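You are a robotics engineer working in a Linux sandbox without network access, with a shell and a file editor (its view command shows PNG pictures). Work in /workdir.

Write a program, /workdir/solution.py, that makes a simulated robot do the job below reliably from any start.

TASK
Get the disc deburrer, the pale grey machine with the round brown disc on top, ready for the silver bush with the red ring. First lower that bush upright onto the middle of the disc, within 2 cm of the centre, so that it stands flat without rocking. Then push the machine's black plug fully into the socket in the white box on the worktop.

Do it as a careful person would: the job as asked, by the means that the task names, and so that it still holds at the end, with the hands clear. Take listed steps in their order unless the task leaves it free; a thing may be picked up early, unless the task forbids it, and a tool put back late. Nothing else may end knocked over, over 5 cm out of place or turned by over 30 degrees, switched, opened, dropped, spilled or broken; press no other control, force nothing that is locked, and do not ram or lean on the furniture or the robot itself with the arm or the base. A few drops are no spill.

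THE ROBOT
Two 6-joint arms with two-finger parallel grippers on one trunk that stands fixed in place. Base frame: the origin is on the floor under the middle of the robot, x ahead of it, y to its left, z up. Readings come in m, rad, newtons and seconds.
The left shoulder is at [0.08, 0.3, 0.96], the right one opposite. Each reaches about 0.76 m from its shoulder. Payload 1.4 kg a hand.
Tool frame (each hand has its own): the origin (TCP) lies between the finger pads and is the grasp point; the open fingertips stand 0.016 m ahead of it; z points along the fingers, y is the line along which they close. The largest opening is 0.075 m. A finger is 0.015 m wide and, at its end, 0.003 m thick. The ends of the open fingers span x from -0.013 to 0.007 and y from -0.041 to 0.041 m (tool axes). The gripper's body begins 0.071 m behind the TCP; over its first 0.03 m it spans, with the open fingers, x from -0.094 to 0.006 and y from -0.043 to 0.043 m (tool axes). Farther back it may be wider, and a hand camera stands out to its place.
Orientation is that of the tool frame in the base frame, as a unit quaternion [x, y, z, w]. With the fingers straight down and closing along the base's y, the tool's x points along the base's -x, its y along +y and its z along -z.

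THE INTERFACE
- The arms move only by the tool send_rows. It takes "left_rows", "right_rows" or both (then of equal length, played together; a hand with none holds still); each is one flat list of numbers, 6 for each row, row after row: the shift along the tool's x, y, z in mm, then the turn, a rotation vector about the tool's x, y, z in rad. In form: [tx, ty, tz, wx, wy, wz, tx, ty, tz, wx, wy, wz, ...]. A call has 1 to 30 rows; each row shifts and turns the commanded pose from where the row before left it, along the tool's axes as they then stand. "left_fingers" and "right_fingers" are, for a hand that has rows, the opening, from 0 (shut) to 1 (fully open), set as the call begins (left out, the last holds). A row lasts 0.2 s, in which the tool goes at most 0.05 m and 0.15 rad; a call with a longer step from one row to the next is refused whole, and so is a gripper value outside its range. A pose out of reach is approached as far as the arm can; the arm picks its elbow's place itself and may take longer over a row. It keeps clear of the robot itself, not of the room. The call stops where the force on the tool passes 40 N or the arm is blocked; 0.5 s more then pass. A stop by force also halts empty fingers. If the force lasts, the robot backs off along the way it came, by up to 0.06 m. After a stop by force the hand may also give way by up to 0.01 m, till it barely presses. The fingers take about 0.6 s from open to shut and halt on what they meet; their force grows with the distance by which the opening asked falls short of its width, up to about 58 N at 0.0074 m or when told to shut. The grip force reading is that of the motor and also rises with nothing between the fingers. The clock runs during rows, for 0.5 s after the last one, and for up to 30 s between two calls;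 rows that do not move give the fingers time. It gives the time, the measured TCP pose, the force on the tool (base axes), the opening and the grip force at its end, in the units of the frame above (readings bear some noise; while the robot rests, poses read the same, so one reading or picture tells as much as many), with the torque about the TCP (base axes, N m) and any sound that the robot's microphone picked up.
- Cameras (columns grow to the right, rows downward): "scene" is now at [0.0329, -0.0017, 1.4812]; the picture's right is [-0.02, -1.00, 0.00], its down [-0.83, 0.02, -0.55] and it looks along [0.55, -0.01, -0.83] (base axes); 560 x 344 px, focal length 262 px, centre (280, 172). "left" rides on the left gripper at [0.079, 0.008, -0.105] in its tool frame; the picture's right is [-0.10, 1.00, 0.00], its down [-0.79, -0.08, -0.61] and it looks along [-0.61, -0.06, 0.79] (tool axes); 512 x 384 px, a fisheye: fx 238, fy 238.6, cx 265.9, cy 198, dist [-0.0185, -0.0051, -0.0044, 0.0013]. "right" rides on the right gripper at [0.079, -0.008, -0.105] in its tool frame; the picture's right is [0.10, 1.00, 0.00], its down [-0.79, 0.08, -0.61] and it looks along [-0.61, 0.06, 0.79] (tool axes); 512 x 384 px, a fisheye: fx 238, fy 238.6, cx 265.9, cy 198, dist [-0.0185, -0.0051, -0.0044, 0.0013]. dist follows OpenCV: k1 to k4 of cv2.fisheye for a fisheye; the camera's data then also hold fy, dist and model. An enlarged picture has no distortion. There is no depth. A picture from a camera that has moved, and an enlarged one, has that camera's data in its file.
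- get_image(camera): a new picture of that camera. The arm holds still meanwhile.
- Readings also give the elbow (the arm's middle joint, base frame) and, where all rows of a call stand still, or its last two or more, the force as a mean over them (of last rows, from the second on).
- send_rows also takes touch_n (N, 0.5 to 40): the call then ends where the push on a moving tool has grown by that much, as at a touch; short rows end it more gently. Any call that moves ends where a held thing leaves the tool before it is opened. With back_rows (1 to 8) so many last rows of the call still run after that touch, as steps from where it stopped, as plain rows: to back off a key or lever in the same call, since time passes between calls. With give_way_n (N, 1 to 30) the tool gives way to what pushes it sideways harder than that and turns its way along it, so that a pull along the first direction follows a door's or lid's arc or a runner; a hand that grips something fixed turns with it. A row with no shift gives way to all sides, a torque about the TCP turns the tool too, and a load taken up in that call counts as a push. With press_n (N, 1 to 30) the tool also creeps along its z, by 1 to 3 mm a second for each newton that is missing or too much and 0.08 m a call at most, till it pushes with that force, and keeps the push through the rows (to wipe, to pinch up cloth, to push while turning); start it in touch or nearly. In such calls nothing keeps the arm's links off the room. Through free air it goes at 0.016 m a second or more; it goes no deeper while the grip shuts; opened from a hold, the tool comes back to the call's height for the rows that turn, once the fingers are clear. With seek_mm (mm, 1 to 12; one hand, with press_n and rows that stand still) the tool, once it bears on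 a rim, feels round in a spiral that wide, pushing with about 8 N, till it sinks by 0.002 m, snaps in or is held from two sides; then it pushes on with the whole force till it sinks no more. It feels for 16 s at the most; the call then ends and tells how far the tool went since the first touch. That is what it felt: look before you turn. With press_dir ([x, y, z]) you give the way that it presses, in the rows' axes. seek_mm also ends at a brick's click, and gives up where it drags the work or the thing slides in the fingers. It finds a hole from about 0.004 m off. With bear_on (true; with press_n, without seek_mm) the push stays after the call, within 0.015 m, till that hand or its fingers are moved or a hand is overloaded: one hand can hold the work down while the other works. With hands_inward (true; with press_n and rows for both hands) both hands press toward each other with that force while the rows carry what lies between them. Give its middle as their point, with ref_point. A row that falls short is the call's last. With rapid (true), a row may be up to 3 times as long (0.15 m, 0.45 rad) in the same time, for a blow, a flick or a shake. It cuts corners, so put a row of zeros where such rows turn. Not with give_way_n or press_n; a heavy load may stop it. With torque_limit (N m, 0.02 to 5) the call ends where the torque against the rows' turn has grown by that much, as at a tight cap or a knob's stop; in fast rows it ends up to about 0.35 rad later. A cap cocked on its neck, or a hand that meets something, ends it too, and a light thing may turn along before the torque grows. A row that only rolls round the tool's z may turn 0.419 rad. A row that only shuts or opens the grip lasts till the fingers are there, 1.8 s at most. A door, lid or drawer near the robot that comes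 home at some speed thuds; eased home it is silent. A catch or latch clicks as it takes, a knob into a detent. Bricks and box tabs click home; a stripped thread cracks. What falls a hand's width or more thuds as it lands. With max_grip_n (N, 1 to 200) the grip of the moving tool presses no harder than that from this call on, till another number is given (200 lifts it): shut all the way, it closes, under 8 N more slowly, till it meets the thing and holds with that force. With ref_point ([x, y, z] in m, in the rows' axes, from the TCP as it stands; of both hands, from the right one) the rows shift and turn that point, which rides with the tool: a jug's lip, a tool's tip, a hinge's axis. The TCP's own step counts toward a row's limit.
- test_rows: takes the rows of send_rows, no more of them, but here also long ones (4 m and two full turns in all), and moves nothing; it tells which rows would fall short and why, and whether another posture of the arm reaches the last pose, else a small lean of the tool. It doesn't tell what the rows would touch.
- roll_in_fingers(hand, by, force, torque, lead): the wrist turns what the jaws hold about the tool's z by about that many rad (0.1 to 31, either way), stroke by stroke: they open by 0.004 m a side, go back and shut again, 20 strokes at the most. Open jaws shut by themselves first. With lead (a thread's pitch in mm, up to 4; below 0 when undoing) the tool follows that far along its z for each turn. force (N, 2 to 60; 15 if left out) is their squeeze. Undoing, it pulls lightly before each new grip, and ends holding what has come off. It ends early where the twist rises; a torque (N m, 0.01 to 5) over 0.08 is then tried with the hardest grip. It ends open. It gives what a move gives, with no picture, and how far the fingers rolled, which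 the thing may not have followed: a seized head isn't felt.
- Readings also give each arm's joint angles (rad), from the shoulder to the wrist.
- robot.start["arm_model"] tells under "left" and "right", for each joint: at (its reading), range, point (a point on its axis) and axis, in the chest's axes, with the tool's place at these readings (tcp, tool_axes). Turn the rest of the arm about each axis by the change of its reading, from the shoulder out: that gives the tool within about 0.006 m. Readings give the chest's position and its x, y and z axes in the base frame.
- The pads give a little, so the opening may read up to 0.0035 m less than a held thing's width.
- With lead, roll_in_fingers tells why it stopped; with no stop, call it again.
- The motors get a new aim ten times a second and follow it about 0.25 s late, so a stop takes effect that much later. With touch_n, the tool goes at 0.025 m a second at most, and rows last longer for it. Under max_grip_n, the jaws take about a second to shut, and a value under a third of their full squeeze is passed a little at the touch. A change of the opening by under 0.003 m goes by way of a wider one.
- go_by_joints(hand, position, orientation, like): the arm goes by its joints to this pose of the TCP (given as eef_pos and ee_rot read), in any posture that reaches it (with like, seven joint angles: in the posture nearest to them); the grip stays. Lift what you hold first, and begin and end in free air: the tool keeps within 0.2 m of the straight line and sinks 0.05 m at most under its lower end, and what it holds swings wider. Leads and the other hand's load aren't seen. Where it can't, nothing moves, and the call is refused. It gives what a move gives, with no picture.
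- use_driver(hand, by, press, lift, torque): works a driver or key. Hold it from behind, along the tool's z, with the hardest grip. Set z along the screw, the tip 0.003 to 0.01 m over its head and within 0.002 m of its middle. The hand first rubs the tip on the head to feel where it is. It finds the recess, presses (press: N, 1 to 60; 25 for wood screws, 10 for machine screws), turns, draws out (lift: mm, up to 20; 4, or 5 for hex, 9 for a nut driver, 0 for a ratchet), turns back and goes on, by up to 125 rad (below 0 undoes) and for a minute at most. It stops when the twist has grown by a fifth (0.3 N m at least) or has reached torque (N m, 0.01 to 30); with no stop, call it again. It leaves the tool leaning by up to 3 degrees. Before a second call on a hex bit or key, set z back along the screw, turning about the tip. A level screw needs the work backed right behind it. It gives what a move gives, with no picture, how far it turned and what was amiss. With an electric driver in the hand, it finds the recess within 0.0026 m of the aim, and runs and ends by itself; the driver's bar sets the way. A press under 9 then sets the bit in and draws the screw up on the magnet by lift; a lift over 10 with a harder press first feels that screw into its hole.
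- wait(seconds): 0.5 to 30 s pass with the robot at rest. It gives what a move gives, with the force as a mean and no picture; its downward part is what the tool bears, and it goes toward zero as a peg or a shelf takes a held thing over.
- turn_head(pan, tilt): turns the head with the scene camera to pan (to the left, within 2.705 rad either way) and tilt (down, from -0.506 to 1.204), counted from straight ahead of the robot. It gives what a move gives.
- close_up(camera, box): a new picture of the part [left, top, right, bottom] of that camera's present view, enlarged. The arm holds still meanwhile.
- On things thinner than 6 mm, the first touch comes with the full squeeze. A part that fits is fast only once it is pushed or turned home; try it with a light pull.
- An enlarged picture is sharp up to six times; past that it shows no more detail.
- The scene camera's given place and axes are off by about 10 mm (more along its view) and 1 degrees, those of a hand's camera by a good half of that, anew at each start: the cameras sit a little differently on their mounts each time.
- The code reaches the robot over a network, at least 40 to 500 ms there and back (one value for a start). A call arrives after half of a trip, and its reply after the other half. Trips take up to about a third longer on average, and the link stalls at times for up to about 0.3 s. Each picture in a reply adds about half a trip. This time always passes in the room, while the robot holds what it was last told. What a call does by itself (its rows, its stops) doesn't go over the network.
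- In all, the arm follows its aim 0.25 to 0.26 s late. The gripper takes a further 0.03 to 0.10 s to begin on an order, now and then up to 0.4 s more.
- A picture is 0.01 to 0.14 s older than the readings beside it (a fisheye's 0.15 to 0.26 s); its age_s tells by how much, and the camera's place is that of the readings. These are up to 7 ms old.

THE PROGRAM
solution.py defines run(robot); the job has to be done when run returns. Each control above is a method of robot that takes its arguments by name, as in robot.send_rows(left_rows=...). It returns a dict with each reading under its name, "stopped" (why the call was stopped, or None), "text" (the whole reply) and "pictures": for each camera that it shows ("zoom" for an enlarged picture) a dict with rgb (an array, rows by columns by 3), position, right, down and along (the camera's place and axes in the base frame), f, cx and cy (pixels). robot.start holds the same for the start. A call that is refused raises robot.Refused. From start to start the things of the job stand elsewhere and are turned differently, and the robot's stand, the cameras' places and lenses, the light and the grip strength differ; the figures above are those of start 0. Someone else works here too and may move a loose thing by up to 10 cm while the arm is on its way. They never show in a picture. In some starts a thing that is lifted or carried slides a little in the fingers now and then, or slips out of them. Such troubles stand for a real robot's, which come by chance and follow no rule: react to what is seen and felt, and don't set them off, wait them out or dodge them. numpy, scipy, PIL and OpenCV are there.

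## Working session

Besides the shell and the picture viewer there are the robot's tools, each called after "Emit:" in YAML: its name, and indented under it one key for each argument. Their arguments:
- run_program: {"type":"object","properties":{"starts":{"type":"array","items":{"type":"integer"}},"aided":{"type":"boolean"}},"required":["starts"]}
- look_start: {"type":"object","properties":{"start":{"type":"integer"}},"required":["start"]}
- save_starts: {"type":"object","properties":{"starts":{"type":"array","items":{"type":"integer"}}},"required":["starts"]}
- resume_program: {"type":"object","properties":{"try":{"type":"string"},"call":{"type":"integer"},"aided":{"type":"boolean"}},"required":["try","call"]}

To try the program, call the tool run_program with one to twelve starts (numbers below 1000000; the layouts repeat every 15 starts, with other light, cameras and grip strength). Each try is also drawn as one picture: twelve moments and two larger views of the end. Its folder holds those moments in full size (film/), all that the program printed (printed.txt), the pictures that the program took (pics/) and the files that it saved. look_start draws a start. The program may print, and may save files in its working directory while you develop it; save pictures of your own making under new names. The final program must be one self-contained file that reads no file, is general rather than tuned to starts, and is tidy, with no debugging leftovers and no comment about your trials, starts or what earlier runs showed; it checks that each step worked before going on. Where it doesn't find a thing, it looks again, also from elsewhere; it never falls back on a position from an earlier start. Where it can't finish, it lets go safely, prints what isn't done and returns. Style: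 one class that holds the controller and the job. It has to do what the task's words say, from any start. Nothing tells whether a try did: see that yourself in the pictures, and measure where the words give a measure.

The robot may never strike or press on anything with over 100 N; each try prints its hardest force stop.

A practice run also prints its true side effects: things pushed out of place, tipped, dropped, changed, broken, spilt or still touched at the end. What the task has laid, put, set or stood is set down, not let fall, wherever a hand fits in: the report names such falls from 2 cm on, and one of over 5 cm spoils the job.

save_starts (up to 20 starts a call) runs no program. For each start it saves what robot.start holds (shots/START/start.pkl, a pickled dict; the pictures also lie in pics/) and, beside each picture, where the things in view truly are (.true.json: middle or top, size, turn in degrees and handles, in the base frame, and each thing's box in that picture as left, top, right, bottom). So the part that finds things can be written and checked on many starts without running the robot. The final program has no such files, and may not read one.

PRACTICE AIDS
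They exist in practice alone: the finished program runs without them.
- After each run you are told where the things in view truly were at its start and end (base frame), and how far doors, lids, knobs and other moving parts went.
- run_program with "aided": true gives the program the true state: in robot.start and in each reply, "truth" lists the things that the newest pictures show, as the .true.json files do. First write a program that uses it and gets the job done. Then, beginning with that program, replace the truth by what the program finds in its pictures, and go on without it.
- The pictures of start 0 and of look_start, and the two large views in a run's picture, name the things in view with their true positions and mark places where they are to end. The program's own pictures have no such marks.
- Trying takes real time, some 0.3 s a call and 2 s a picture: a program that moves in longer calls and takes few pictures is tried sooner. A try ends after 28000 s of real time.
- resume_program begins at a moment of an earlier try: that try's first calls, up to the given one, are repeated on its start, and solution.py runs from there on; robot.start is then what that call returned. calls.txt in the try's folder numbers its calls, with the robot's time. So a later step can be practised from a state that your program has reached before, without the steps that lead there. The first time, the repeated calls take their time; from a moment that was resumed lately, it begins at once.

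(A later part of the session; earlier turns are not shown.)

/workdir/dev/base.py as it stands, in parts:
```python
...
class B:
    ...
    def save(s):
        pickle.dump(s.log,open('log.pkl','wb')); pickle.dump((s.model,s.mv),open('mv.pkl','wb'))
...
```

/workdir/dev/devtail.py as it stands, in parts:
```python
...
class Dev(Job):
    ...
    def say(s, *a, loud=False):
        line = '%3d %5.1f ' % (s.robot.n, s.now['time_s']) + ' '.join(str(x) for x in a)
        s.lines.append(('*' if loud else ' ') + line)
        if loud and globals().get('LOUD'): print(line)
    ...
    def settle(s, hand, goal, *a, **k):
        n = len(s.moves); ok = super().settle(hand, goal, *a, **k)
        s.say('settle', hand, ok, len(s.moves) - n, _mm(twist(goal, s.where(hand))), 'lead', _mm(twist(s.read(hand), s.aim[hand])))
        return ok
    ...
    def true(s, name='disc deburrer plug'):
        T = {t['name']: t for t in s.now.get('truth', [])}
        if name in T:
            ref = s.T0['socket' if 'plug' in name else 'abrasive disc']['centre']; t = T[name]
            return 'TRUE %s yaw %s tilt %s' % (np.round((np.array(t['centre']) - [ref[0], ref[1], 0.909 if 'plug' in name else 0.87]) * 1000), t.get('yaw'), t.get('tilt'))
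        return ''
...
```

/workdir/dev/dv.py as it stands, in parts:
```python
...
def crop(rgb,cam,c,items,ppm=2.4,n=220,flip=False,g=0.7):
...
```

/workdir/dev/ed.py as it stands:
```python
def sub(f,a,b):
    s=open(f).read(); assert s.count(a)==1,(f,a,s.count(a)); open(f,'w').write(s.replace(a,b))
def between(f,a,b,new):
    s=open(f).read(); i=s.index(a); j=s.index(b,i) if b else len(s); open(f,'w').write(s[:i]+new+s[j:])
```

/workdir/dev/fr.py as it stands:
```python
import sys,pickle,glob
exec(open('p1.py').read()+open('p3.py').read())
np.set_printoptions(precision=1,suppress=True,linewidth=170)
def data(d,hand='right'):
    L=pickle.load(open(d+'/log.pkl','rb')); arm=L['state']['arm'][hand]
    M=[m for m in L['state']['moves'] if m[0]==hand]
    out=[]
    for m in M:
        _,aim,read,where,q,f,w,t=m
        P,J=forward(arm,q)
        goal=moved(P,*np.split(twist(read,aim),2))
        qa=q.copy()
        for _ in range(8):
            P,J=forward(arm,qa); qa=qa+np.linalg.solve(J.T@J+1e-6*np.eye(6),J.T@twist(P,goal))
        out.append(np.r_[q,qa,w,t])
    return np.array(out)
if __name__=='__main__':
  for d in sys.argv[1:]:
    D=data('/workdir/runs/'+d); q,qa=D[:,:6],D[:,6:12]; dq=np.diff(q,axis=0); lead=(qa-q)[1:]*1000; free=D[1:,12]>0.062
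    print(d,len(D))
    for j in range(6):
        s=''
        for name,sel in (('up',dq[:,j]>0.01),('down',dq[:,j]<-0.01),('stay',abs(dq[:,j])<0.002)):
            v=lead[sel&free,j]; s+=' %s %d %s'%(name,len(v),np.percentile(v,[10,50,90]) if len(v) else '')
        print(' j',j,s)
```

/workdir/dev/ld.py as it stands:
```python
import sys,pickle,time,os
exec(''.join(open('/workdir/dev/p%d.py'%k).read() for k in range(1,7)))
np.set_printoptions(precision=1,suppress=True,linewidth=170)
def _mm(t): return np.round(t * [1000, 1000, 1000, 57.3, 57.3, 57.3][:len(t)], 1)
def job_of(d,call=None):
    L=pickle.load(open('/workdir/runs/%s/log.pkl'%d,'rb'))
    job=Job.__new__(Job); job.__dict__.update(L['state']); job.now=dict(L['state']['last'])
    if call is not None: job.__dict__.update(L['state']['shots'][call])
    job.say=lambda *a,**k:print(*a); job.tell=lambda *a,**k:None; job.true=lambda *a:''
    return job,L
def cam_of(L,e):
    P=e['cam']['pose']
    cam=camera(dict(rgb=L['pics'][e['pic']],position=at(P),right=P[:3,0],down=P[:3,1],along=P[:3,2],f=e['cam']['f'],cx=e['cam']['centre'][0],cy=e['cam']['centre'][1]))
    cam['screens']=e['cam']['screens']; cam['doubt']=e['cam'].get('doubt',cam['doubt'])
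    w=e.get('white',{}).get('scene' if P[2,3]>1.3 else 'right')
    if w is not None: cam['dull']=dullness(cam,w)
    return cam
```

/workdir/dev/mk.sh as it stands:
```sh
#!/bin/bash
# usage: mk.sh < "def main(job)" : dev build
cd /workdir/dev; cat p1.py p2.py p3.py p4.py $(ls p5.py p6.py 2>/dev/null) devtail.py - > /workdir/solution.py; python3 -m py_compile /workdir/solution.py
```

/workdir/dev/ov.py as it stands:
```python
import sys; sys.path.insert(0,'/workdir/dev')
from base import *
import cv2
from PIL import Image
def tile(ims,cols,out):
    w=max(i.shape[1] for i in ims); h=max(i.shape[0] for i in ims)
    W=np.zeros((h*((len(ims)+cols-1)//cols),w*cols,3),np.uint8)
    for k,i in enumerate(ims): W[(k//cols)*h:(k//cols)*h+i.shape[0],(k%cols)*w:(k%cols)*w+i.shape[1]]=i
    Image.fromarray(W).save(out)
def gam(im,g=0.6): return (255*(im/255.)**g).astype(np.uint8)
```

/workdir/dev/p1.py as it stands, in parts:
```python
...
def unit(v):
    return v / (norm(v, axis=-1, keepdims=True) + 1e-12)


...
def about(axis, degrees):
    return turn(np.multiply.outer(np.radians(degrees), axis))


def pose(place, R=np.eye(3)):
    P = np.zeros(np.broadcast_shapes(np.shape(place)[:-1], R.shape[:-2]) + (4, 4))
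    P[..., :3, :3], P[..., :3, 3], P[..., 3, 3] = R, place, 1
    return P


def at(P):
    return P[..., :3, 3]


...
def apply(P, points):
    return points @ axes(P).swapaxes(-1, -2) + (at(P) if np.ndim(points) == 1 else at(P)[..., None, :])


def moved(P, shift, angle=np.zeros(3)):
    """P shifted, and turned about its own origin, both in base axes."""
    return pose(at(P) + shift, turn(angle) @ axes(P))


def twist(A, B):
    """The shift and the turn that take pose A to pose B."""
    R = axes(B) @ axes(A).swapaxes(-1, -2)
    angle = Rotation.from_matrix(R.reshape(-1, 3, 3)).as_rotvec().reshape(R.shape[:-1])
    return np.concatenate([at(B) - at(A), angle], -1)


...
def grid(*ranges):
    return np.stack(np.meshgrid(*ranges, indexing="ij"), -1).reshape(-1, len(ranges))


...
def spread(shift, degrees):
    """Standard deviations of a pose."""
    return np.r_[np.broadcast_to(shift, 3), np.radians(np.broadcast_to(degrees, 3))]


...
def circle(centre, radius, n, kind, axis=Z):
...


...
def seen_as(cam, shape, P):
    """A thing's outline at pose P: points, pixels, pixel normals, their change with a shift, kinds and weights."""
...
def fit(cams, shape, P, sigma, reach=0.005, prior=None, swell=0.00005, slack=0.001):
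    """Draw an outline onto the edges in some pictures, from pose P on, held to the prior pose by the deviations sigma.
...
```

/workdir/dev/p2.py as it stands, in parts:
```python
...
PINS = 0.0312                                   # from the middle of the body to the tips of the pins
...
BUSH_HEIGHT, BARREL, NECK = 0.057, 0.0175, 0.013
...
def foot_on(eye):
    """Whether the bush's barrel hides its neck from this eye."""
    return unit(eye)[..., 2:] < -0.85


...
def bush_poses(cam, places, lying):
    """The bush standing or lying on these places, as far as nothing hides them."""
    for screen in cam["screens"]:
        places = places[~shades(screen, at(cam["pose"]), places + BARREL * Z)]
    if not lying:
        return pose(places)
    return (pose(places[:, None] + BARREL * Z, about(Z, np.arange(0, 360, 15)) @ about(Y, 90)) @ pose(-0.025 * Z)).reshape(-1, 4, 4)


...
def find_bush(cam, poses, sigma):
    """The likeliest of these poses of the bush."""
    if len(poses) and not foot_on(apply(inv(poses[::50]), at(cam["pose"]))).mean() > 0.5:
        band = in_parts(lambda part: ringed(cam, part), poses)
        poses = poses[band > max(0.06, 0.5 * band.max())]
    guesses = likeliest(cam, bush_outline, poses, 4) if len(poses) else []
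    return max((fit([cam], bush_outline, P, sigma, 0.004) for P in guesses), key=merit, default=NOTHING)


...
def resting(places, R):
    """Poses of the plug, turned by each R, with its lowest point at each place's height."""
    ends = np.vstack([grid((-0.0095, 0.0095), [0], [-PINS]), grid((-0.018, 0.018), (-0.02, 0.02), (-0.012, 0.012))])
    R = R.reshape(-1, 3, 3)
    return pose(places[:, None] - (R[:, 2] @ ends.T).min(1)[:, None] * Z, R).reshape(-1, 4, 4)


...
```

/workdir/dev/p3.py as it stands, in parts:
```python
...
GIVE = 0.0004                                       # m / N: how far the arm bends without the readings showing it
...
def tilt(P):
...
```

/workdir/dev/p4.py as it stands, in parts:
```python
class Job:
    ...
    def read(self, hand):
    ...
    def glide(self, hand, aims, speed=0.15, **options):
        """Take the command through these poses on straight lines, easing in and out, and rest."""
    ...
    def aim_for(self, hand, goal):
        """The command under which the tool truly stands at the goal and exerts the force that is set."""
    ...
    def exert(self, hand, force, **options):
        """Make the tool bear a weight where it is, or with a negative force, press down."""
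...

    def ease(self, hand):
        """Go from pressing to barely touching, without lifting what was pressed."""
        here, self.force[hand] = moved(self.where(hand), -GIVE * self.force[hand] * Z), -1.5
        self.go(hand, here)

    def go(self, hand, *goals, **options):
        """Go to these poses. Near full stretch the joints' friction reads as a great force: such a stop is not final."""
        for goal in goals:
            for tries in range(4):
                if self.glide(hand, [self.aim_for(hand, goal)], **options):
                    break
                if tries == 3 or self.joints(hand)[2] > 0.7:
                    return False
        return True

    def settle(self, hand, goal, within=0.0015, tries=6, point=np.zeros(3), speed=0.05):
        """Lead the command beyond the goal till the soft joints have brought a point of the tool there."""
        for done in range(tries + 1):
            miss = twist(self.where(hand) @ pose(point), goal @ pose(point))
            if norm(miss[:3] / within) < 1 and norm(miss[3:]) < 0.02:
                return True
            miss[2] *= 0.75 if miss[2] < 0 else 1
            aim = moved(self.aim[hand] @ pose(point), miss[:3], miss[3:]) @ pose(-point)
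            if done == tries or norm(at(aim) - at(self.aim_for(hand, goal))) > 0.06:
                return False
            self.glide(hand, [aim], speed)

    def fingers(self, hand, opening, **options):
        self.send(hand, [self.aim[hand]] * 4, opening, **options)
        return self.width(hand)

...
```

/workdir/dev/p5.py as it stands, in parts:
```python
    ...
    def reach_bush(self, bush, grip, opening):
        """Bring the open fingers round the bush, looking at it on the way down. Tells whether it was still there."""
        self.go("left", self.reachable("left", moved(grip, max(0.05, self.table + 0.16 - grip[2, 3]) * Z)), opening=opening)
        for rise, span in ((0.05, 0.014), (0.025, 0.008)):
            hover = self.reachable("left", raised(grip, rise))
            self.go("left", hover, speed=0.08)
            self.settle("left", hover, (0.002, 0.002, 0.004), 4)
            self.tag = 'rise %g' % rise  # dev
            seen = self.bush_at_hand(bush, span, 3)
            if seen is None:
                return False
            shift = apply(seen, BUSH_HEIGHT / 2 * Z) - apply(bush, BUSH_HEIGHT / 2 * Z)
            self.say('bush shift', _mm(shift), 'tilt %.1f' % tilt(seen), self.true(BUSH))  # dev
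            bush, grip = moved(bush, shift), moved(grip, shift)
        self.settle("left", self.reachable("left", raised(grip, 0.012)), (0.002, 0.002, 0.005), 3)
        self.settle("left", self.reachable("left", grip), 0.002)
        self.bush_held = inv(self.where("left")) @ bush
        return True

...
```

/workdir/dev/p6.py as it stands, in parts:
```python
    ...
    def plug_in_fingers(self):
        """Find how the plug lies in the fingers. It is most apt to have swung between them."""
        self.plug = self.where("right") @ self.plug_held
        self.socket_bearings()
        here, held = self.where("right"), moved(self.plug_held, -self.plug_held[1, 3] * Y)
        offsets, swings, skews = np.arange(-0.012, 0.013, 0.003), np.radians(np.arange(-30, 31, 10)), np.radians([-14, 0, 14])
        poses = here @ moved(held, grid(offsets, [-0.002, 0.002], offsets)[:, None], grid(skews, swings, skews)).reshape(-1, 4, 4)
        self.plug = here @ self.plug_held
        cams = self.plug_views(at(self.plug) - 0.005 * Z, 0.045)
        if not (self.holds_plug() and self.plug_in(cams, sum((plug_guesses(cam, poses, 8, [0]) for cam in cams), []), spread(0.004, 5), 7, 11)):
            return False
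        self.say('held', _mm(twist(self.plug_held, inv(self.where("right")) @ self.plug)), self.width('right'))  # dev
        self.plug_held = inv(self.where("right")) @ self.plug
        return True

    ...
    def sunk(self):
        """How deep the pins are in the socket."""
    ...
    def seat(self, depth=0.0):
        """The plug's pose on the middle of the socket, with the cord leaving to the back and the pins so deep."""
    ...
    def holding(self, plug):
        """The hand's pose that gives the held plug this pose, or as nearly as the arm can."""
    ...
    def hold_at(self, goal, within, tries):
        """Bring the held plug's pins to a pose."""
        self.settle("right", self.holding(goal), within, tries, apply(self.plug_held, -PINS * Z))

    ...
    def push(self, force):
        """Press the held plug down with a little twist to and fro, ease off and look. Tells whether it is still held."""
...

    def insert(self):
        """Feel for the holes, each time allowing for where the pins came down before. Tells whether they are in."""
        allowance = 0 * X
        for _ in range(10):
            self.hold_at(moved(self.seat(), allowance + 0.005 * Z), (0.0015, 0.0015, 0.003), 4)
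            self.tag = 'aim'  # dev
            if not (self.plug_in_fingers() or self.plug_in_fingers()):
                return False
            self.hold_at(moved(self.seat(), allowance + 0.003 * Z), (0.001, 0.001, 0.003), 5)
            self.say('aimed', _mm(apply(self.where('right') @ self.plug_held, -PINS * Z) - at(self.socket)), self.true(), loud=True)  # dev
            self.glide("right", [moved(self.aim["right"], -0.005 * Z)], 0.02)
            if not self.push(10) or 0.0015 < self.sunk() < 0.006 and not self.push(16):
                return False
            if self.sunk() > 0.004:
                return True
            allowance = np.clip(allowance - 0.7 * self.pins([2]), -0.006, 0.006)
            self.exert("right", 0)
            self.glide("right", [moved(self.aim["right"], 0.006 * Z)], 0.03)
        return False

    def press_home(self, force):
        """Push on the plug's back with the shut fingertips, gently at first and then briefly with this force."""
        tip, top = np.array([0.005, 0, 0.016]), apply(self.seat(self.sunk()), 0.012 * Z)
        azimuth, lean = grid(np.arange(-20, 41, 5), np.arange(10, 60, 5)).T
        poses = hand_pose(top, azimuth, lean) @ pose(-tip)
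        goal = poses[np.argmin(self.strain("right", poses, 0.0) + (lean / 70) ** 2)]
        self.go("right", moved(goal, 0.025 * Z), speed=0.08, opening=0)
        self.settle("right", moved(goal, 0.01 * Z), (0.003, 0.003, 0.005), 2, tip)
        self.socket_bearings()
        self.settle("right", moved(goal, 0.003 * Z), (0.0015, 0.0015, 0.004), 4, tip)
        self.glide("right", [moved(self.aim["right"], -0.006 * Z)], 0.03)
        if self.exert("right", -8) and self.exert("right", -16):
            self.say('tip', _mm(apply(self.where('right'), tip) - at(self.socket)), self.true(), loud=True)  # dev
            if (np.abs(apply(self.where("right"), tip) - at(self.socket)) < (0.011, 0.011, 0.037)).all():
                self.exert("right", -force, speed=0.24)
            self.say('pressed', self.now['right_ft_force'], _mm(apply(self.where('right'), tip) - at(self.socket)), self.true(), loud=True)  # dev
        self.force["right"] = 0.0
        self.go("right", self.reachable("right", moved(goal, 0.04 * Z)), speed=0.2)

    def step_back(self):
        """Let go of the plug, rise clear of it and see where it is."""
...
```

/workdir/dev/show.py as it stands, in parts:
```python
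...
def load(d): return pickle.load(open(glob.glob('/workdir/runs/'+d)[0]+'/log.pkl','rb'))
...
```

```bash
cd /workdir/dev; python3 - <<'E'
from ed import *
sub('p2.py','''not foot_on(apply(inv(poses[::50]), at(cam["pose"]))).mean() > 0.5:''','''not foot_on(apply(inv(poses[len(poses) // 2]), at(cam["pose"]))):''')
sub('p2.py','''    return pose(places[:, None] - (R[:, 2] @ ends.T).min(1)[:, None] * Z, R).reshape(-1, 4, 4)
''','''    return placed(places, pose(-(R[:, 2] @ ends.T).min(1)[:, None] * Z, R))
''')
sub('p2.py','''    return (pose(places[:, None] + BARREL * Z, about(Z, np.arange(0, 360, 15)) @ about(Y, 90)) @ pose(-0.025 * Z)).reshape(-1, 4, 4)
''','''    return placed(places, pose(BARREL * Z, about(Z, np.arange(0, 360, 15)) @ about(Y, 90)) @ pose(-0.025 * Z))
''')
sub('p1.py','''def twist(A, B):''','''def placed(places, poses):
    """Each of these poses shifted by each place."""
    return (np.float32(pose(places, np.zeros((3, 3))) * (np.arange(4) < 3)[:, None])[:, None] + np.float32(poses)).reshape(-1, 4, 4)


def twist(A, B):''')
E
cat > t_bush.py <<'E'
exec(open('/workdir/dev/ld.py').read())
import glob
for d in sys.argv[1:]:
    job,L=job_of(d); s=''
    for e in L['log']:
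        if e['fn']!='find_bush' or e['cam']['pose'][2,3]>1.3 or e['args'][0] is None and e['out']['pose'] is None and 0: continue
        cam=cam_of(L,e); T={t['name']:t for t in e['truth']}; t=T['red-ringed short bush']
        P=e['out']['pose']
        if P is None or e['out']['score']<0.45:
            P=[x for x in L['log'] if x['fn']=='find_bush' and x['t']<e['t'] and x['out']['score']>0.58][-1]['out']['pose']
        offsets=np.linspace(-.014,.014,13); middle=pose(BUSH_HEIGHT/2*Z)
        poses=moved(P@middle,grid(offsets,offsets,offsets)[:,None]+0.002,np.outer(np.radians(np.linspace(-3,3,7)),cam['pose'][:3,0]))
        f=find_bush(cam,poses.reshape(-1,4,4)@inv(middle),spread(0.006,3))
        s+=' %.2f>%.2f(%s)'%(e['out']['score'],f['score'],'%.0f'%(1000*norm(twist(P,f['pose'])[:3])) if f['score'] else '-')
    print(d,s)
E
OMP_NUM_THREADS=1 python3 t_bush.py 074_start40 074_start31 074_start32 074_start33 074_start43; OMP_NUM_THREADS=1 python3 t_prof.py | grep ==
```

```text
074_start40  0.73>0.74(0) 0.75>0.75(0) 0.71>0.72(2) 0.71>0.72(0) 0.35>0.00(-) 0.00>0.00(-) 0.00>0.00(-) 0.00>0.00(-) 0.00>0.00(-) 0.00>0.00(-) 0.00>0.00(-) 0.00>0.00(-)
074_start31  0.82>0.80(1) 0.84>0.84(1) 0.79>0.78(1) 0.84>0.84(1) 0.80>0.80(0) 0.85>0.84(1)
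074_start32  0.69>0.67(0) 0.70>0.71(0) 0.70>0.71(0) 0.72>0.71(0) 0.84>0.84(1) 0.83>0.83(0)
074_start33  0.76>0.75(0) 0.79>0.78(0) 0.80>0.84(2) 0.84>0.84(1)
074_start43  0.81>0.81(1) 0.83>0.83(0) 0.80>0.80(0) 0.83>0.83(1) 0.70>0.72(5) 0.78>0.77(2)
== cand 16.2 s rss 301
== plan 8.8 s rss 301
```

```bash
cd /workdir/dev; python3 - <<'E'
exec(open('/workdir/dev/ld.py').read())
from ov import tile,gam
job,L=job_of('074_start40'); ims=[]
for e in L['log']:
    if e['fn']!='find_bush' or e['cam']['pose'][2,3]>1.3 or e['t']<100: continue
    cam=cam_of(L,e)
    P=[x for x in L['log'] if x['fn']=='find_bush' and x['t']<e['t'] and x['out']['score']>0.58][-1]['out']['pose']
    eye=apply(inv(P),at(cam['pose'])); f=fit([cam],bush_outline,P,spread(.006,3),.008)
    print(round(e['t']),eye*1000,unit(eye)[2].round(2),f['score'],_mm(twist(P,f['pose'])))
    im=gam(L['pics'][e['pic']],0.7).copy()
    for Q,c in ((P,(0,255,0)),(f['pose'],(255,0,255))):
        _,uv,_,_,_,w,_=seen_as(cam,bush_outline,Q)
        for q in uv[w>0]: cv2.circle(im,tuple(int(round(x*16)) for x in q),16,c,-1,cv2.LINE_AA,4)
    ims.append(cv2.resize(im[::-1,::-1],(420,420)))
tile([ims[0],ims[1],ims[-1]],3,'t.png')
E
```

```text
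120 [-33.342   46.7879 -70.4692] -0.78 0.2611197471481724 [ 1.1 -0.1 -0.7 -1.1  0.9  0. ]
160 [-37.9807  47.0788 -70.1996] -0.76 0.28847505576000926 [-2.4 -0.1 -1.5  0.6 -0.1 -0.1]
203 [-39.5309  46.4461 -70.1865] -0.75 0.26469865305247714 [ 1.3  4.6 -2.2 -0.2  0.2 -0.6]
264 [-35.6885  47.9362 -70.086 ] -0.76 0.27393157551609576 [ 2.9  0.2 -2.8 -0.2  0.2 -1.7]
306 [-38.6153  45.9875 -69.5285] -0.76 0.268638081264442 [ 0.   0.2 -1.9  0.  -0.2  0.6]
346 [-37.936   48.5928 -70.2433] -0.75 0.2521457821764673 [ 0.5  0.5 -2.  -0.5  0.4  0.2]
387 [-36.1177  47.8898 -70.0022] -0.76 0.24366979720254484 [ 2.   0.6 -1.8  1.2 -1.2 -2.7]
427 [-160.7907   73.1448  121.7222] 0.57 0.13041999873358487 [ 0.7  0.5  2.3 -0.2  0.2 -0.6]
```

View /workdir/dev/t.png

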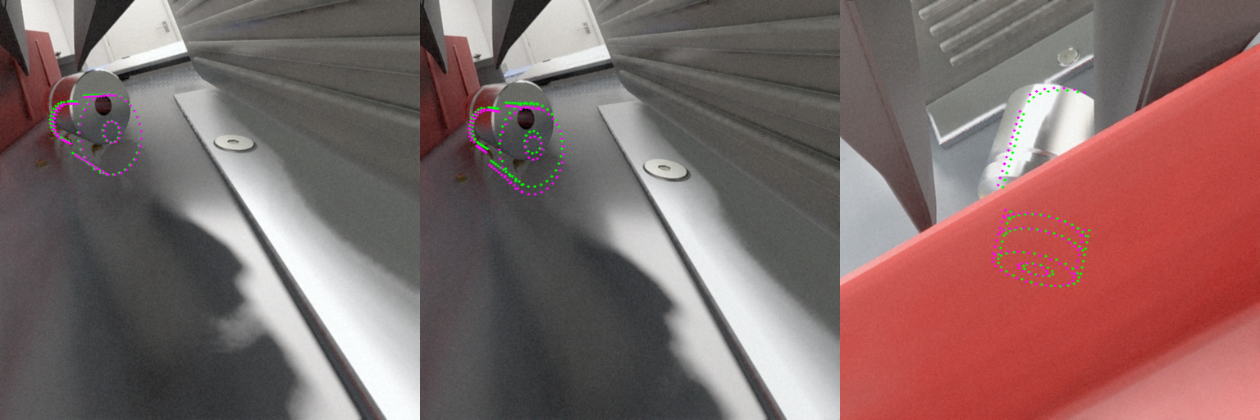

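```bash
cd /workdir/dev; python3 - <<'E'
exec(open('/workdir/dev/ld.py').read())
job,L=job_of('074_start43')
T=[float(l.split()[1]) for l in open('/workdir/runs/074_start43/lines.txt').read().replace('*',' ').split('\n') if ' pushed 16' in l]
S=at(job.socket)
held=L['state']['shots'][400]['plug_held']; pin=apply(held,-PINS*Z)
for a,b in ((T[0]-42,T[0]+3),(T[1]-22,T[1]+3)):
  print()
  for hand,aim,read,where,q,f,w,t in job.moves:
    if a<t<b: print('%.1f'%t,'aim',(apply(aim,pin)-S)*1000,'where',(apply(where,pin)-S)*1000,'tilt %.1f'%tilt(where@held),'q',np.round(q*100).astype(int),'f',np.array(f))
print(job.arm['right']['range'].round(2))
E
grep -n "held \[" ../runs/074_start43/lines.txt | tail -12 | cut -c1-80
```

```text
772.8 aim [ 12.2   5.6 -16.2] where [-0.5  2.5 -1.2] tilt 10.9 q [  -8  103   58  134   53 -160] f [ 7.4 -2.2  2.6]
775.8 aim [ -8.9 -12.6 -76.6] where [-1.5 -0.8 -9.7] tilt 10.4 q [  -8  102   61  132   55 -160] f [-6.4  0.9  6.6]
787.5 aim [ -8.9 -12.6 -76.6] where [ -1.1  -0.8 -10.6] tilt 10.5 q [  -8  102   60  132   56 -160] f [-11.9   1.5   5.3]
789.1 aim [  8.7  -1.9 -19.4] where [-2.5  0.6 -5.5] tilt 11.6 q [  -8  100   64  131   56 -162] f [-6.   1.3 -2.5]
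797.9 aim [ -26.6  -28.5 -103.3] where [  0.4  -3.  -11.4] tilt 11.7 q [  -7  100   65  129   58 -161] f [ 2.8 -1.2 13.1]
809.3 aim [ -26.6  -28.5 -103.3] where [  0.6  -3.3 -12. ] tilt 11.5 q [  -7  100   66  129   58 -161] f [-6.4  2.3  9.9]
811.7 aim [  8.3  -3.4 -19.1] where [-0.2 -0.8 -1. ] tilt 12.5 q [  -7  100   60  134   59 -162] f [-4.3  1.4 -2.2]

860.9 aim [ -25.9  -29.1 -102.4] where [  0.5  -3.2 -11.6] tilt 11.6 q [  -7   98   67  128   59 -160] f [ 3.5  0.  12.6]
872.9 aim [ -25.9  -29.1 -102.4] where [  0.   -2.9 -12.2] tilt 11.6 q [  -7   98   69  127   59 -160] f [-4.5  2.4 10.1]
875.1 aim [  8.3  -3.4 -19.2] where [-5.8 -0.8 -0.2] tilt 11.7 q [  -6   97   65  132   60 -161] f [-5.5  1.2 -1.3]
[[-2.6  3. ]
 [-1.5  2.1]
 [ 0.   3. ]
 [-1.5  1.5]
 [ 0.   3.1]
 [-2.1  2.1]]
154: 339 718.5 held [ 0.3 -0.1 -0.3  0.2 -0.4  0.3] 0.039
159: 353 749.5 held [ 0.2  0.1  0.1  0.1  0.2 -0.2] 0.039
164: 363 761.8 held [-0.3 -0.1  0.4 -0.1  0.5  0.2] 0.039
169: 377 790.9 held [-0.5 -0.3 -0.3 -0.4 -1.6 -0.3] 0.039
173: 385 813.6 held [ 0.3  0.5 -0.1  0.2  0.8  0.2] 0.039
178: 393 824.5 held [-0.   0.  -0.2  0.1  0.2 -0.1] 0.039
183: 407 854.1 held [ 0.2 -0.2  0.1 -0.2 -1.2 -0.4] 0.039
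187: 415 876.7 held [-0.1  0.2  0.   0.2  0.5  0.3] 0.039
213: 469 1018.0 held [ 2.3  0.3 -1.2 -3.4  4.4  2.3] 0.053
218: 480 1044.5 held [-1.2  0.6  0.7  0.4 -0.   0.2] 0.053
222: 488 1054.0 held [ 0.5  0.1 -1.1  0.6  0.4  0.3] 0.053
227: 501 1074.0 held [-0.4 -0.3  0.3  0.3 -0.6 -0.8] 0.053
```

```bash
cd /workdir/dev; grep -n "plug over" ../runs/074_start43/lines.txt ../runs/074_start33/lines.txt | cut -c1-140; python3 - <<'E'
from ed import *
between('p4.py','    def ease(self, hand):','    def go(self','''    def ease(self, hand):
        """Go from pressing hard to pressing lightly, without lifting what was pressed."""
        here, self.force[hand] = moved(self.where(hand), -GIVE * (self.force[hand] + 4) * Z), -4.0
        self.go(hand, here, speed=0.06)

''')
between('p4.py','    def settle(self','    def fingers(','''    def settle(self, hand, goal, within=0.0015, tries=6, point=np.zeros(3), lead=0.028):
        """Lead the command beyond the goal, by so much at most, till the soft joints have brought a point of the tool there.
        A tool that presses down keeps its height. Gives the distance that is left."""
        for done in range(tries + 1):
            miss = twist(self.where(hand) @ pose(point), goal @ pose(point))
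            left = norm(miss[:3])
            miss[:3] *= (1.5, 1.5, 0) if self.force[hand] < 0 else (1, 1, 0.75 if miss[2] < 0 else 1)
            aim = moved(self.aim[hand] @ pose(point), miss[:3], miss[3:]) @ pose(-point)
            arrived = norm(miss[:3] / within) < 1 and norm(miss[3:]) < 0.02
            if arrived or done == tries or norm(at(aim) - at(self.aim_for(hand, goal))) > lead:
                return left
            self.glide(hand, [aim], 0.05)

''')
sub('p6.py','''self.settle("right", self.holding(goal), within, tries, apply(self.plug_held, -PINS * Z))''','''self.settle("right", self.holding(goal), within, tries, apply(self.plug_held, -PINS * Z), 0.06)''')
between('p6.py','    def insert(self):','    def press_home','''    def insert(self):
        """Lower the pins onto the holes and push; where they miss, draw them over the plate toward the holes.
        Tells whether they are in."""
        for _ in range(3):
            self.hold_at(moved(self.seat(), 0.005 * Z), (0.0015, 0.0015, 0.003), 4)
            self.tag = 'aim'  # dev
            if not (self.plug_in_fingers() or self.plug_in_fingers()):
                return False
            self.hold_at(moved(self.seat(), 0.003 * Z), (0.001, 0.001, 0.003), 5)
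            self.say('aimed', _mm(apply(self.where('right') @ self.plug_held, -PINS * Z) - at(self.socket)), self.true(), loud=True)  # dev
            self.glide("right", [moved(self.aim["right"], -0.005 * Z)], 0.02)
            self.exert("right", -4, speed=0.05)
            for _ in range(4):
                self.hold_at(self.seat(), 0.0015, 6)
                self.say('slid', _mm(apply(self.where('right') @ self.plug_held, -PINS * Z) - at(self.socket)), self.true(), loud=True)  # dev
                if not self.push(10) or 0.0015 < self.sunk() < 0.005 and not self.push(16):
                    return False
                if self.sunk() > 0.0035:
                    return True
            self.exert("right", 0)
            self.glide("right", [moved(self.aim["right"], 0.006 * Z)], 0.03)
        return False

''')
sub('devtail.py','''s.say('settle', hand, ok, len''','''s.say('settle', hand, '%.1f' % (1000 * ok), len''')
E
cat > exp_r.py <<'E'
RESUME=('074_start43',167)
def main(job):
    job.tag='over'; job.plug_in_fingers()
    job.say('insert',job.insert(),loud=True)
    job.step_back()
    job.say('sunk %.1f' % (1000 * job.sunk()), job.true(), loud=True)
E
sed -n 162,170p ../runs/074_start43/calls.txt
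```

```text
../runs/074_start43/lines.txt:78: 165 405.2 plug over 0.78 0.74 w58 [-5.   0.4 29.3] yaw 88 tilt 12 TRUE [-5.  0. 30.] yaw 88.0 tilt 13
../runs/074_start43/lines.txt:217: 480 1044.5 plug over 0.77 0.57 w40 [ 3.7 -7.  37.2] yaw 89 tilt 0 TRUE [ 4. -7. 38.] yaw 89.0 tilt 1
../runs/074_start33/lines.txt:46: 104 238.3 plug over 0.47 0.83 w27 [ 0.8 -1.  36.3] yaw 90 tilt 2 TRUE [ -9. -11.  34.] yaw 91.0 tilt 14
162 405.2 s wait
163 405.4 s close_up
164 406.2 s close_up
165 406.6 s close_up
166 411.1 s send_rows
167 414.5 s send_rows
168 416.5 s send_rows
169 419.0 s send_rows
170 421.6 s wait
```

```bash
cd /workdir/dev; sed -i "s/43',167/43',161/" exp_r.py; bash mk.sh < exp_r.py
```

```text
(no output)
```

Emit:
resume_program:
  try: "074_start43"
  call: 161
  aided: true

```text
start 43: the program ran to its end; ended at 516 s after 57 calls; force stops 4, the hardest at 78 N; side effects: none; picture: runs/075_start43/film.png
truly, at the start (base frame, m): red-ringed short bush middle [0.568, 0.098, 0.899], turned 152.0 degrees; abrasive disc middle [0.647, -0.05, 0.961], turned to 0.0 degrees (shut 0.0, open 360.0); disc deburrer plug middle [0.713, -0.201, 0.891], turned 3.0 degrees; socket middle [0.607, -0.197, 0.898], turned 90.0 degrees; reject bin middle [0.69, 0.21, 0.915], turned 90.0 degrees; disc deburrer cord middle [0.709, -0.199, 0.887]; suction head middle [0.645, -0.58, 0.89], turned 90.0 degrees; vent button middle [0.645, -0.58, 0.922], slid to -0.0 (shut 0.0, open 0.003)
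truly, at the end (base frame, m): red-ringed short bush middle [0.646, -0.052, 0.995], turned 124.0 degrees; abrasive disc middle [0.647, -0.05, 0.961], turned to -0.9 degrees (shut 0.0, open 360.0); disc deburrer plug middle [0.607, -0.198, 0.918], turned 90.0 degrees; socket middle [0.607, -0.197, 0.898], turned 90.0 degrees; disc deburrer cord middle [0.671, -0.178, 0.897]; suction head middle [0.645, -0.58, 0.89], turned 90.0 degrees; machined bush middle [0.85, -0.192, 0.902], turned 90.0 degrees; reject bin middle [0.69, 0.21, 0.915], turned 90.0 degrees; finished part carrier middle [0.85, -0.16, 0.876], turned 90.0 degrees; square cover plate middle [0.926, -0.36, 0.871], turned 86.0 degrees; square cover plate middle [0.928, -0.465, 0.871], turned 91.0 degrees; machined bush middle [0.918, -0.192, 0.902], turned 90.0 degrees; machined bush middle [0.918, -0.127, 0.902], turned 90.0 degrees
truly, parts that move: abrasive disc turns from 0 (shut) to 360 (open) degrees: 0 at the start, -0.9 to 0 on the way, -0.9 at the end; vent button slides from 0 (shut) to 3 (open) mm: -0 at the start, -0 to -0 on the way, -0 at the end
```

```bash
cd /workdir/dev; cut -c1-130 ../runs/075_start43/lines.txt | grep -v "bearings\|held \["
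```

```text
 165 405.3 plug over 0.79 0.74 w60 [-5.   0.4 29.3] yaw 88 tilt 12 TRUE [-5.  0. 30.] yaw 88.0 tilt 13
 169 417.3 settle right 1.7 4 [-0.4  0.4 -1.7 -0.2 -0.9 -0.2] lead [-43.   13.9  17.7   2.8   9.    1.4]
 173 418.8 plug aim 0.80 0.71 w58 [-3.4 -2.8 24.5] yaw 89 tilt 13 TRUE [-3. -3. 26.] yaw 89.0 tilt 13
 178 427.6 settle right 2.2 5 [ 0.7  0.4 -1.8  0.1 -0.9 -0.3] lead [-43.4  13.7  11.6   3.1  10.1   1.2]
*178 427.6 aimed [1.4 0.4 1.4] TRUE [-3.  0. 23.] yaw 89.0 tilt 12
 185 437.1 settle right 4.9 5 [ 0.  -0.2 -4.8 -0.4 -0.6  0.1] lead [-59.5  13.4  -9.4   1.   14.9   1. ]
*185 437.1 slid [ 0.4 -0.4 -4.9] TRUE [-4. -1. 19.] yaw 89.0 tilt 12
*188 446.9 SEND right False stopped in row 7 (right hand): the force on the tool passed its limit at 41 N (the re []
 193 449.9 plug pushed 0.75 0.66 w48 [-3.2 -0.5 16.2] yaw 89 tilt 10 TRUE [-3. -1. 17.] yaw 90.0 tilt 10
*193 449.9 pushed 10 [ 0.5 -0.3 -4.3] sunk 4.1 TRUE [-3. -1. 17.] yaw 90.0 tilt 10
*195 459.4 SEND right False stopped in row 4 (right hand): the force on the tool passed its limit at 78 N (the re []
 200 463.9 plug pushed 0.29 0.73 w2 [-54.9   2.7 -81.8] yaw 77 tilt 19 TRUE [ 0.  0. 10.] yaw 89.0 tilt 1
*200 463.9 pushed 16 [ -61.     8.4 -101. ] sunk 0.0 TRUE [ 0.  0. 10.] yaw 89.0 tilt 1
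*200 463.9 insert False
*201 468.4 open TRUE [ 0. -1.  9.] yaw 90.0 tilt 3
 216 502.0 plug head 0.81 1.00 w34 [-12.9   4.1  20.9] yaw 91 tilt 6 TRUE [ 0. -1.  9.] yaw 90.0 tilt 3
 218 502.0 plug head2 0.69 0.81 w45 [ 0.5 -0.7  7.2] yaw 91 tilt 6 TRUE [ 0. -1.  9.] yaw 90.0 tilt 3
*218 502.0 sunk 12.8 TRUE [ 0. -1.  9.] yaw 90.0 tilt 3
```

```bash
cd /workdir/dev; python3 - <<'E'
exec(open('fr.py').read().split("if __name__")[0])
import glob
np.set_printoptions(precision=2,suppress=True,linewidth=170)
A=[]
for d in sorted(glob.glob('/workdir/runs/0[67]*_start*')):
    for h in ('right','left'):
        try: D=data(d,h)
        except Exception: continue
        if len(D): A.append(np.c_[D,np.full(len(D),h=='right')])
A=np.vstack(A); print(len(A))
for j in range(6): print(j,np.sort(A[:,j])[[0,5,20,-20,-5,-1]])
s=A[A[:,3]>1.15]; s=s[np.argsort(s[:,3])]
for part in np.array_split(s,14): print('q3 %.2f-%.2f'%(part[0,3],part[-1,3]),'lead',np.percentile(part[:,9]-part[:,3],[10,50,90]),'q4',np.percentile(part[:,4],[10,90]),'el',np.percentile(part[:,2],[10,90]))
L=pickle.load(open('/workdir/runs/075_start43/log.pkl','rb')); print(L['state']['arm']['right']['range'])
D=data('/workdir/runs/075_start43')
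for r in D: print('%.1f'%r[13],r[:6],'cmd',r[6:12])
E
```

```text
2806
0 [-0.45 -0.29 -0.2   0.67  0.69  0.73]
1 [-0.5  -0.33 -0.31  1.24  1.37  1.48]
2 [-0.01  0.04  0.46  2.14  2.2   2.26]
3 [-0.58 -0.43 -0.36  1.47  1.54  1.61]
4 [0.07 0.13 0.28 2.52 2.59 2.6 ]
5 [-2.04 -2.03 -2.01  1.62  2.    2.  ]
q3 1.15-1.20 lead [-0.04  0.    0.03] q4 [0.86 2.12] el [0.53 1.11]
q3 1.20-1.24 lead [-0.03  0.    0.03] q4 [0.9  1.79] el [0.55 1.01]
q3 1.24-1.27 lead [-0.02  0.    0.12] q4 [0.72 1.62] el [0.51 0.81]
q3 1.27-1.29 lead [-0.01  0.01  0.19] q4 [0.6  1.57] el [0.53 0.79]
q3 1.29-1.31 lead [-0.02  0.01  0.17] q4 [0.64 1.62] el [0.49 0.8 ]
q3 1.31-1.32 lead [-0.02  0.03  0.19] q4 [0.55 1.47] el [0.51 0.66]
q3 1.32-1.33 lead [0.01 0.07 0.16] q4 [0.54 1.31] el [0.51 0.64]
q3 1.33-1.34 lead [-0.01  0.03  0.14] q4 [0.53 1.32] el [0.53 0.69]
q3 1.34-1.35 lead [-0.01  0.03  0.13] q4 [0.54 1.35] el [0.53 0.69]
q3 1.36-1.38 lead [-0.02  0.05  0.14] q4 [0.64 1.53] el [0.54 0.65]
q3 1.38-1.42 lead [-0.    0.04  0.07] q4 [0.67 1.94] el [0.49 0.74]
q3 1.42-1.43 lead [0.01 0.04 0.06] q4 [0.67 1.61] el [0.53 0.78]
q3 1.43-1.46 lead [0.02 0.03 0.06] q4 [0.68 2.07] el [0.58 0.75]
q3 1.46-1.61 lead [0.   0.03 0.05] q4 [0.68 1.62] el [0.29 0.74]
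[[-2.58  3.02]
 [-1.54  2.06]
 [ 0.03  3.05]
 [-1.54  1.54]
 [ 0.03  3.11]
 [-2.06  2.06]]
410.9 [-0.04  1.    0.51  1.27  0.71 -1.55] cmd [-0.04  0.99  0.49  1.47  0.69 -1.55]
414.8 [-0.04  0.97  0.6   1.29  0.73 -1.54] cmd [-0.03  0.94  0.6   1.5   0.7  -1.54]
416.1 [-0.04  0.95  0.62  1.3   0.73 -1.55] cmd [-0.03  0.92  0.61  1.51  0.69 -1.55]
417.3 [-0.04  0.94  0.65  1.28  0.73 -1.54] cmd [-0.02  0.92  0.6   1.51  0.68 -1.55]
422.9 [-0.04  0.93  0.67  1.26  0.72 -1.54] cmd [-0.02  0.92  0.6   1.51  0.68 -1.55]
424.1 [-0.03  0.92  0.67  1.26  0.72 -1.54] cmd [-0.02  0.92  0.6   1.51  0.67 -1.55]
425.2 [-0.03  0.92  0.67  1.26  0.72 -1.54] cmd [-0.02  0.93  0.59  1.51  0.67 -1.55]
426.4 [-0.03  0.93  0.63  1.28  0.72 -1.55] cmd [-0.02  0.93  0.6   1.5   0.67 -1.54]
427.6 [-0.03  0.95  0.64  1.28  0.72 -1.54] cmd [-0.02  0.94  0.59  1.51  0.67 -1.54]
429.4 [-0.03  0.95  0.65  1.27  0.72 -1.54] cmd [-0.02  0.93  0.64  1.48  0.67 -1.54]
431.2 [-0.03  0.98  0.6   1.29  0.73 -1.53] cmd [-0.02  0.94  0.69  1.47  0.71 -1.53]
432.4 [-0.04  0.98  0.62  1.29  0.72 -1.55] cmd [-0.02  0.94  0.7   1.48  0.71 -1.54]
433.6 [-0.03  0.97  0.62  1.29  0.72 -1.54] cmd [-0.01  0.94  0.69  1.49  0.71 -1.54]
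434.8 [-0.03  0.98  0.6   1.3   0.72 -1.55] cmd [-0.01  0.94  0.68  1.5   0.72 -1.55]
435.9 [-0.03  0.97  0.62  1.29  0.73 -1.55] cmd [-0.01  0.94  0.68  1.51  0.72 -1.54]
437.1 [-0.03  0.96  0.62  1.29  0.73 -1.55] cmd [-0.01  0.94  0.7   1.51  0.72 -1.54]
439.2 [-0.03  0.99  0.59  1.31  0.74 -1.54] cmd [-0.01  0.97  0.75  1.5   0.77 -1.52]
444.8 [-0.03  0.99  0.58  1.31  0.74 -1.53] cmd [-0.01  0.97  0.75  1.5   0.77 -1.52]
446.9 [-0.03  1.02  0.54  1.31  0.73 -1.47] cmd [-0.03  1.02  0.54  1.31  0.73 -1.47]
448.3 [-0.03  1.    0.56  1.31  0.74 -1.51] cmd [-0.03  1.01  0.54  1.34  0.74 -1.53]
456.7 [-0.03  1.02  0.54  1.31  0.77 -1.49] cmd [-0.03  1.11  0.61  1.41  0.89 -1.51]
459.4 [-0.12  1.31  0.29  1.43  0.41 -1.38] cmd [-0.12  1.31  0.29  1.43  0.41 -1.38]
461.2 [-0.11  1.48  0.12  1.61  0.44 -1.36] cmd [-0.12  1.49  0.    1.58  0.46 -1.38]
468.4 [-0.13  1.41 -0.01  1.52  0.39 -1.36] cmd [-0.12  1.49  0.    1.58  0.46 -1.38]
473.4 [-0.12  1.26  0.04  1.5   0.41 -1.32] cmd [-0.13  1.35 -0.15  1.56  0.36 -1.29]
477.2 [-0.21  1.09  0.04  1.54  0.82 -1.07] cmd [-0.25  1.2  -0.2   1.69  0.79 -1.11]
481.2 [-0.22  1.12  0.02  1.38  0.68 -1.35] cmd [-0.24  1.26 -0.19  1.45  0.64 -1.33]
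490.5 [-0.09  0.97  0.04  1.54  1.09 -0.55] cmd [-0.12  1.37 -0.88  1.92  1.06 -0.5 ]
499.3 [-0.3   1.15  0.03  1.55  0.76 -1.34] cmd [-0.32  1.3  -0.2   1.58  0.74 -1.29]
```

```bash
cd /workdir/dev; grep -h -o "passed its limit[^']*" ../runs/0[5-7]*/calls.txt ../runs/0[0-7]*/printed.txt 2>/dev/null | sort | uniq -c | sort -rn | head -5; grep -h "passed its limit" ../runs/0[4-7]*/lines.txt | grep -o "at [0-9]* N" | sort | uniq -c; python3 - <<'E'
from PIL import Image
import glob
fs=sorted(glob.glob('/workdir/runs/075_start43/film/*')); print([f.split('/')[-1] for f in fs])
ims=[Image.open(f).crop((280,80,600,320)).resize((480,360),Image.LANCZOS) for f in fs[3:9]]
im=Image.new('RGB',(1440,720))
for k,i in enumerate(ims): im.paste(i,(480*(k%3),360*(k//3)))
im.save('t.png')
E
```

```text
      5 passed its limit at 40 N (the readings are from after the stop); the commanded pose is now the measured one
      3 passed its limit at 40 N (the readings are from after the stop); the commanded pose is now the measured one [
      1 passed its limit at 40 N (the readings are from after the stop); the commanded pose is now the measured one ["right hand out of reach, approached as far as the arm can: row 2 (row 2: the arm can
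      1 passed its limit at 40 N (the r []
     12 at 40 N
      1 at 41 N
      1 at 48 N
      1 at 52 N
      1 at 78 N
['00_0s.png', '01_23s.png', '02_40s.png', '03_65s.png', '04_91s.png', '05_117s.png', '06_139s.png', '07_203s.png', '08_261s.png', '09_352s.png', '10_416s.png', '11_516s.png']
```

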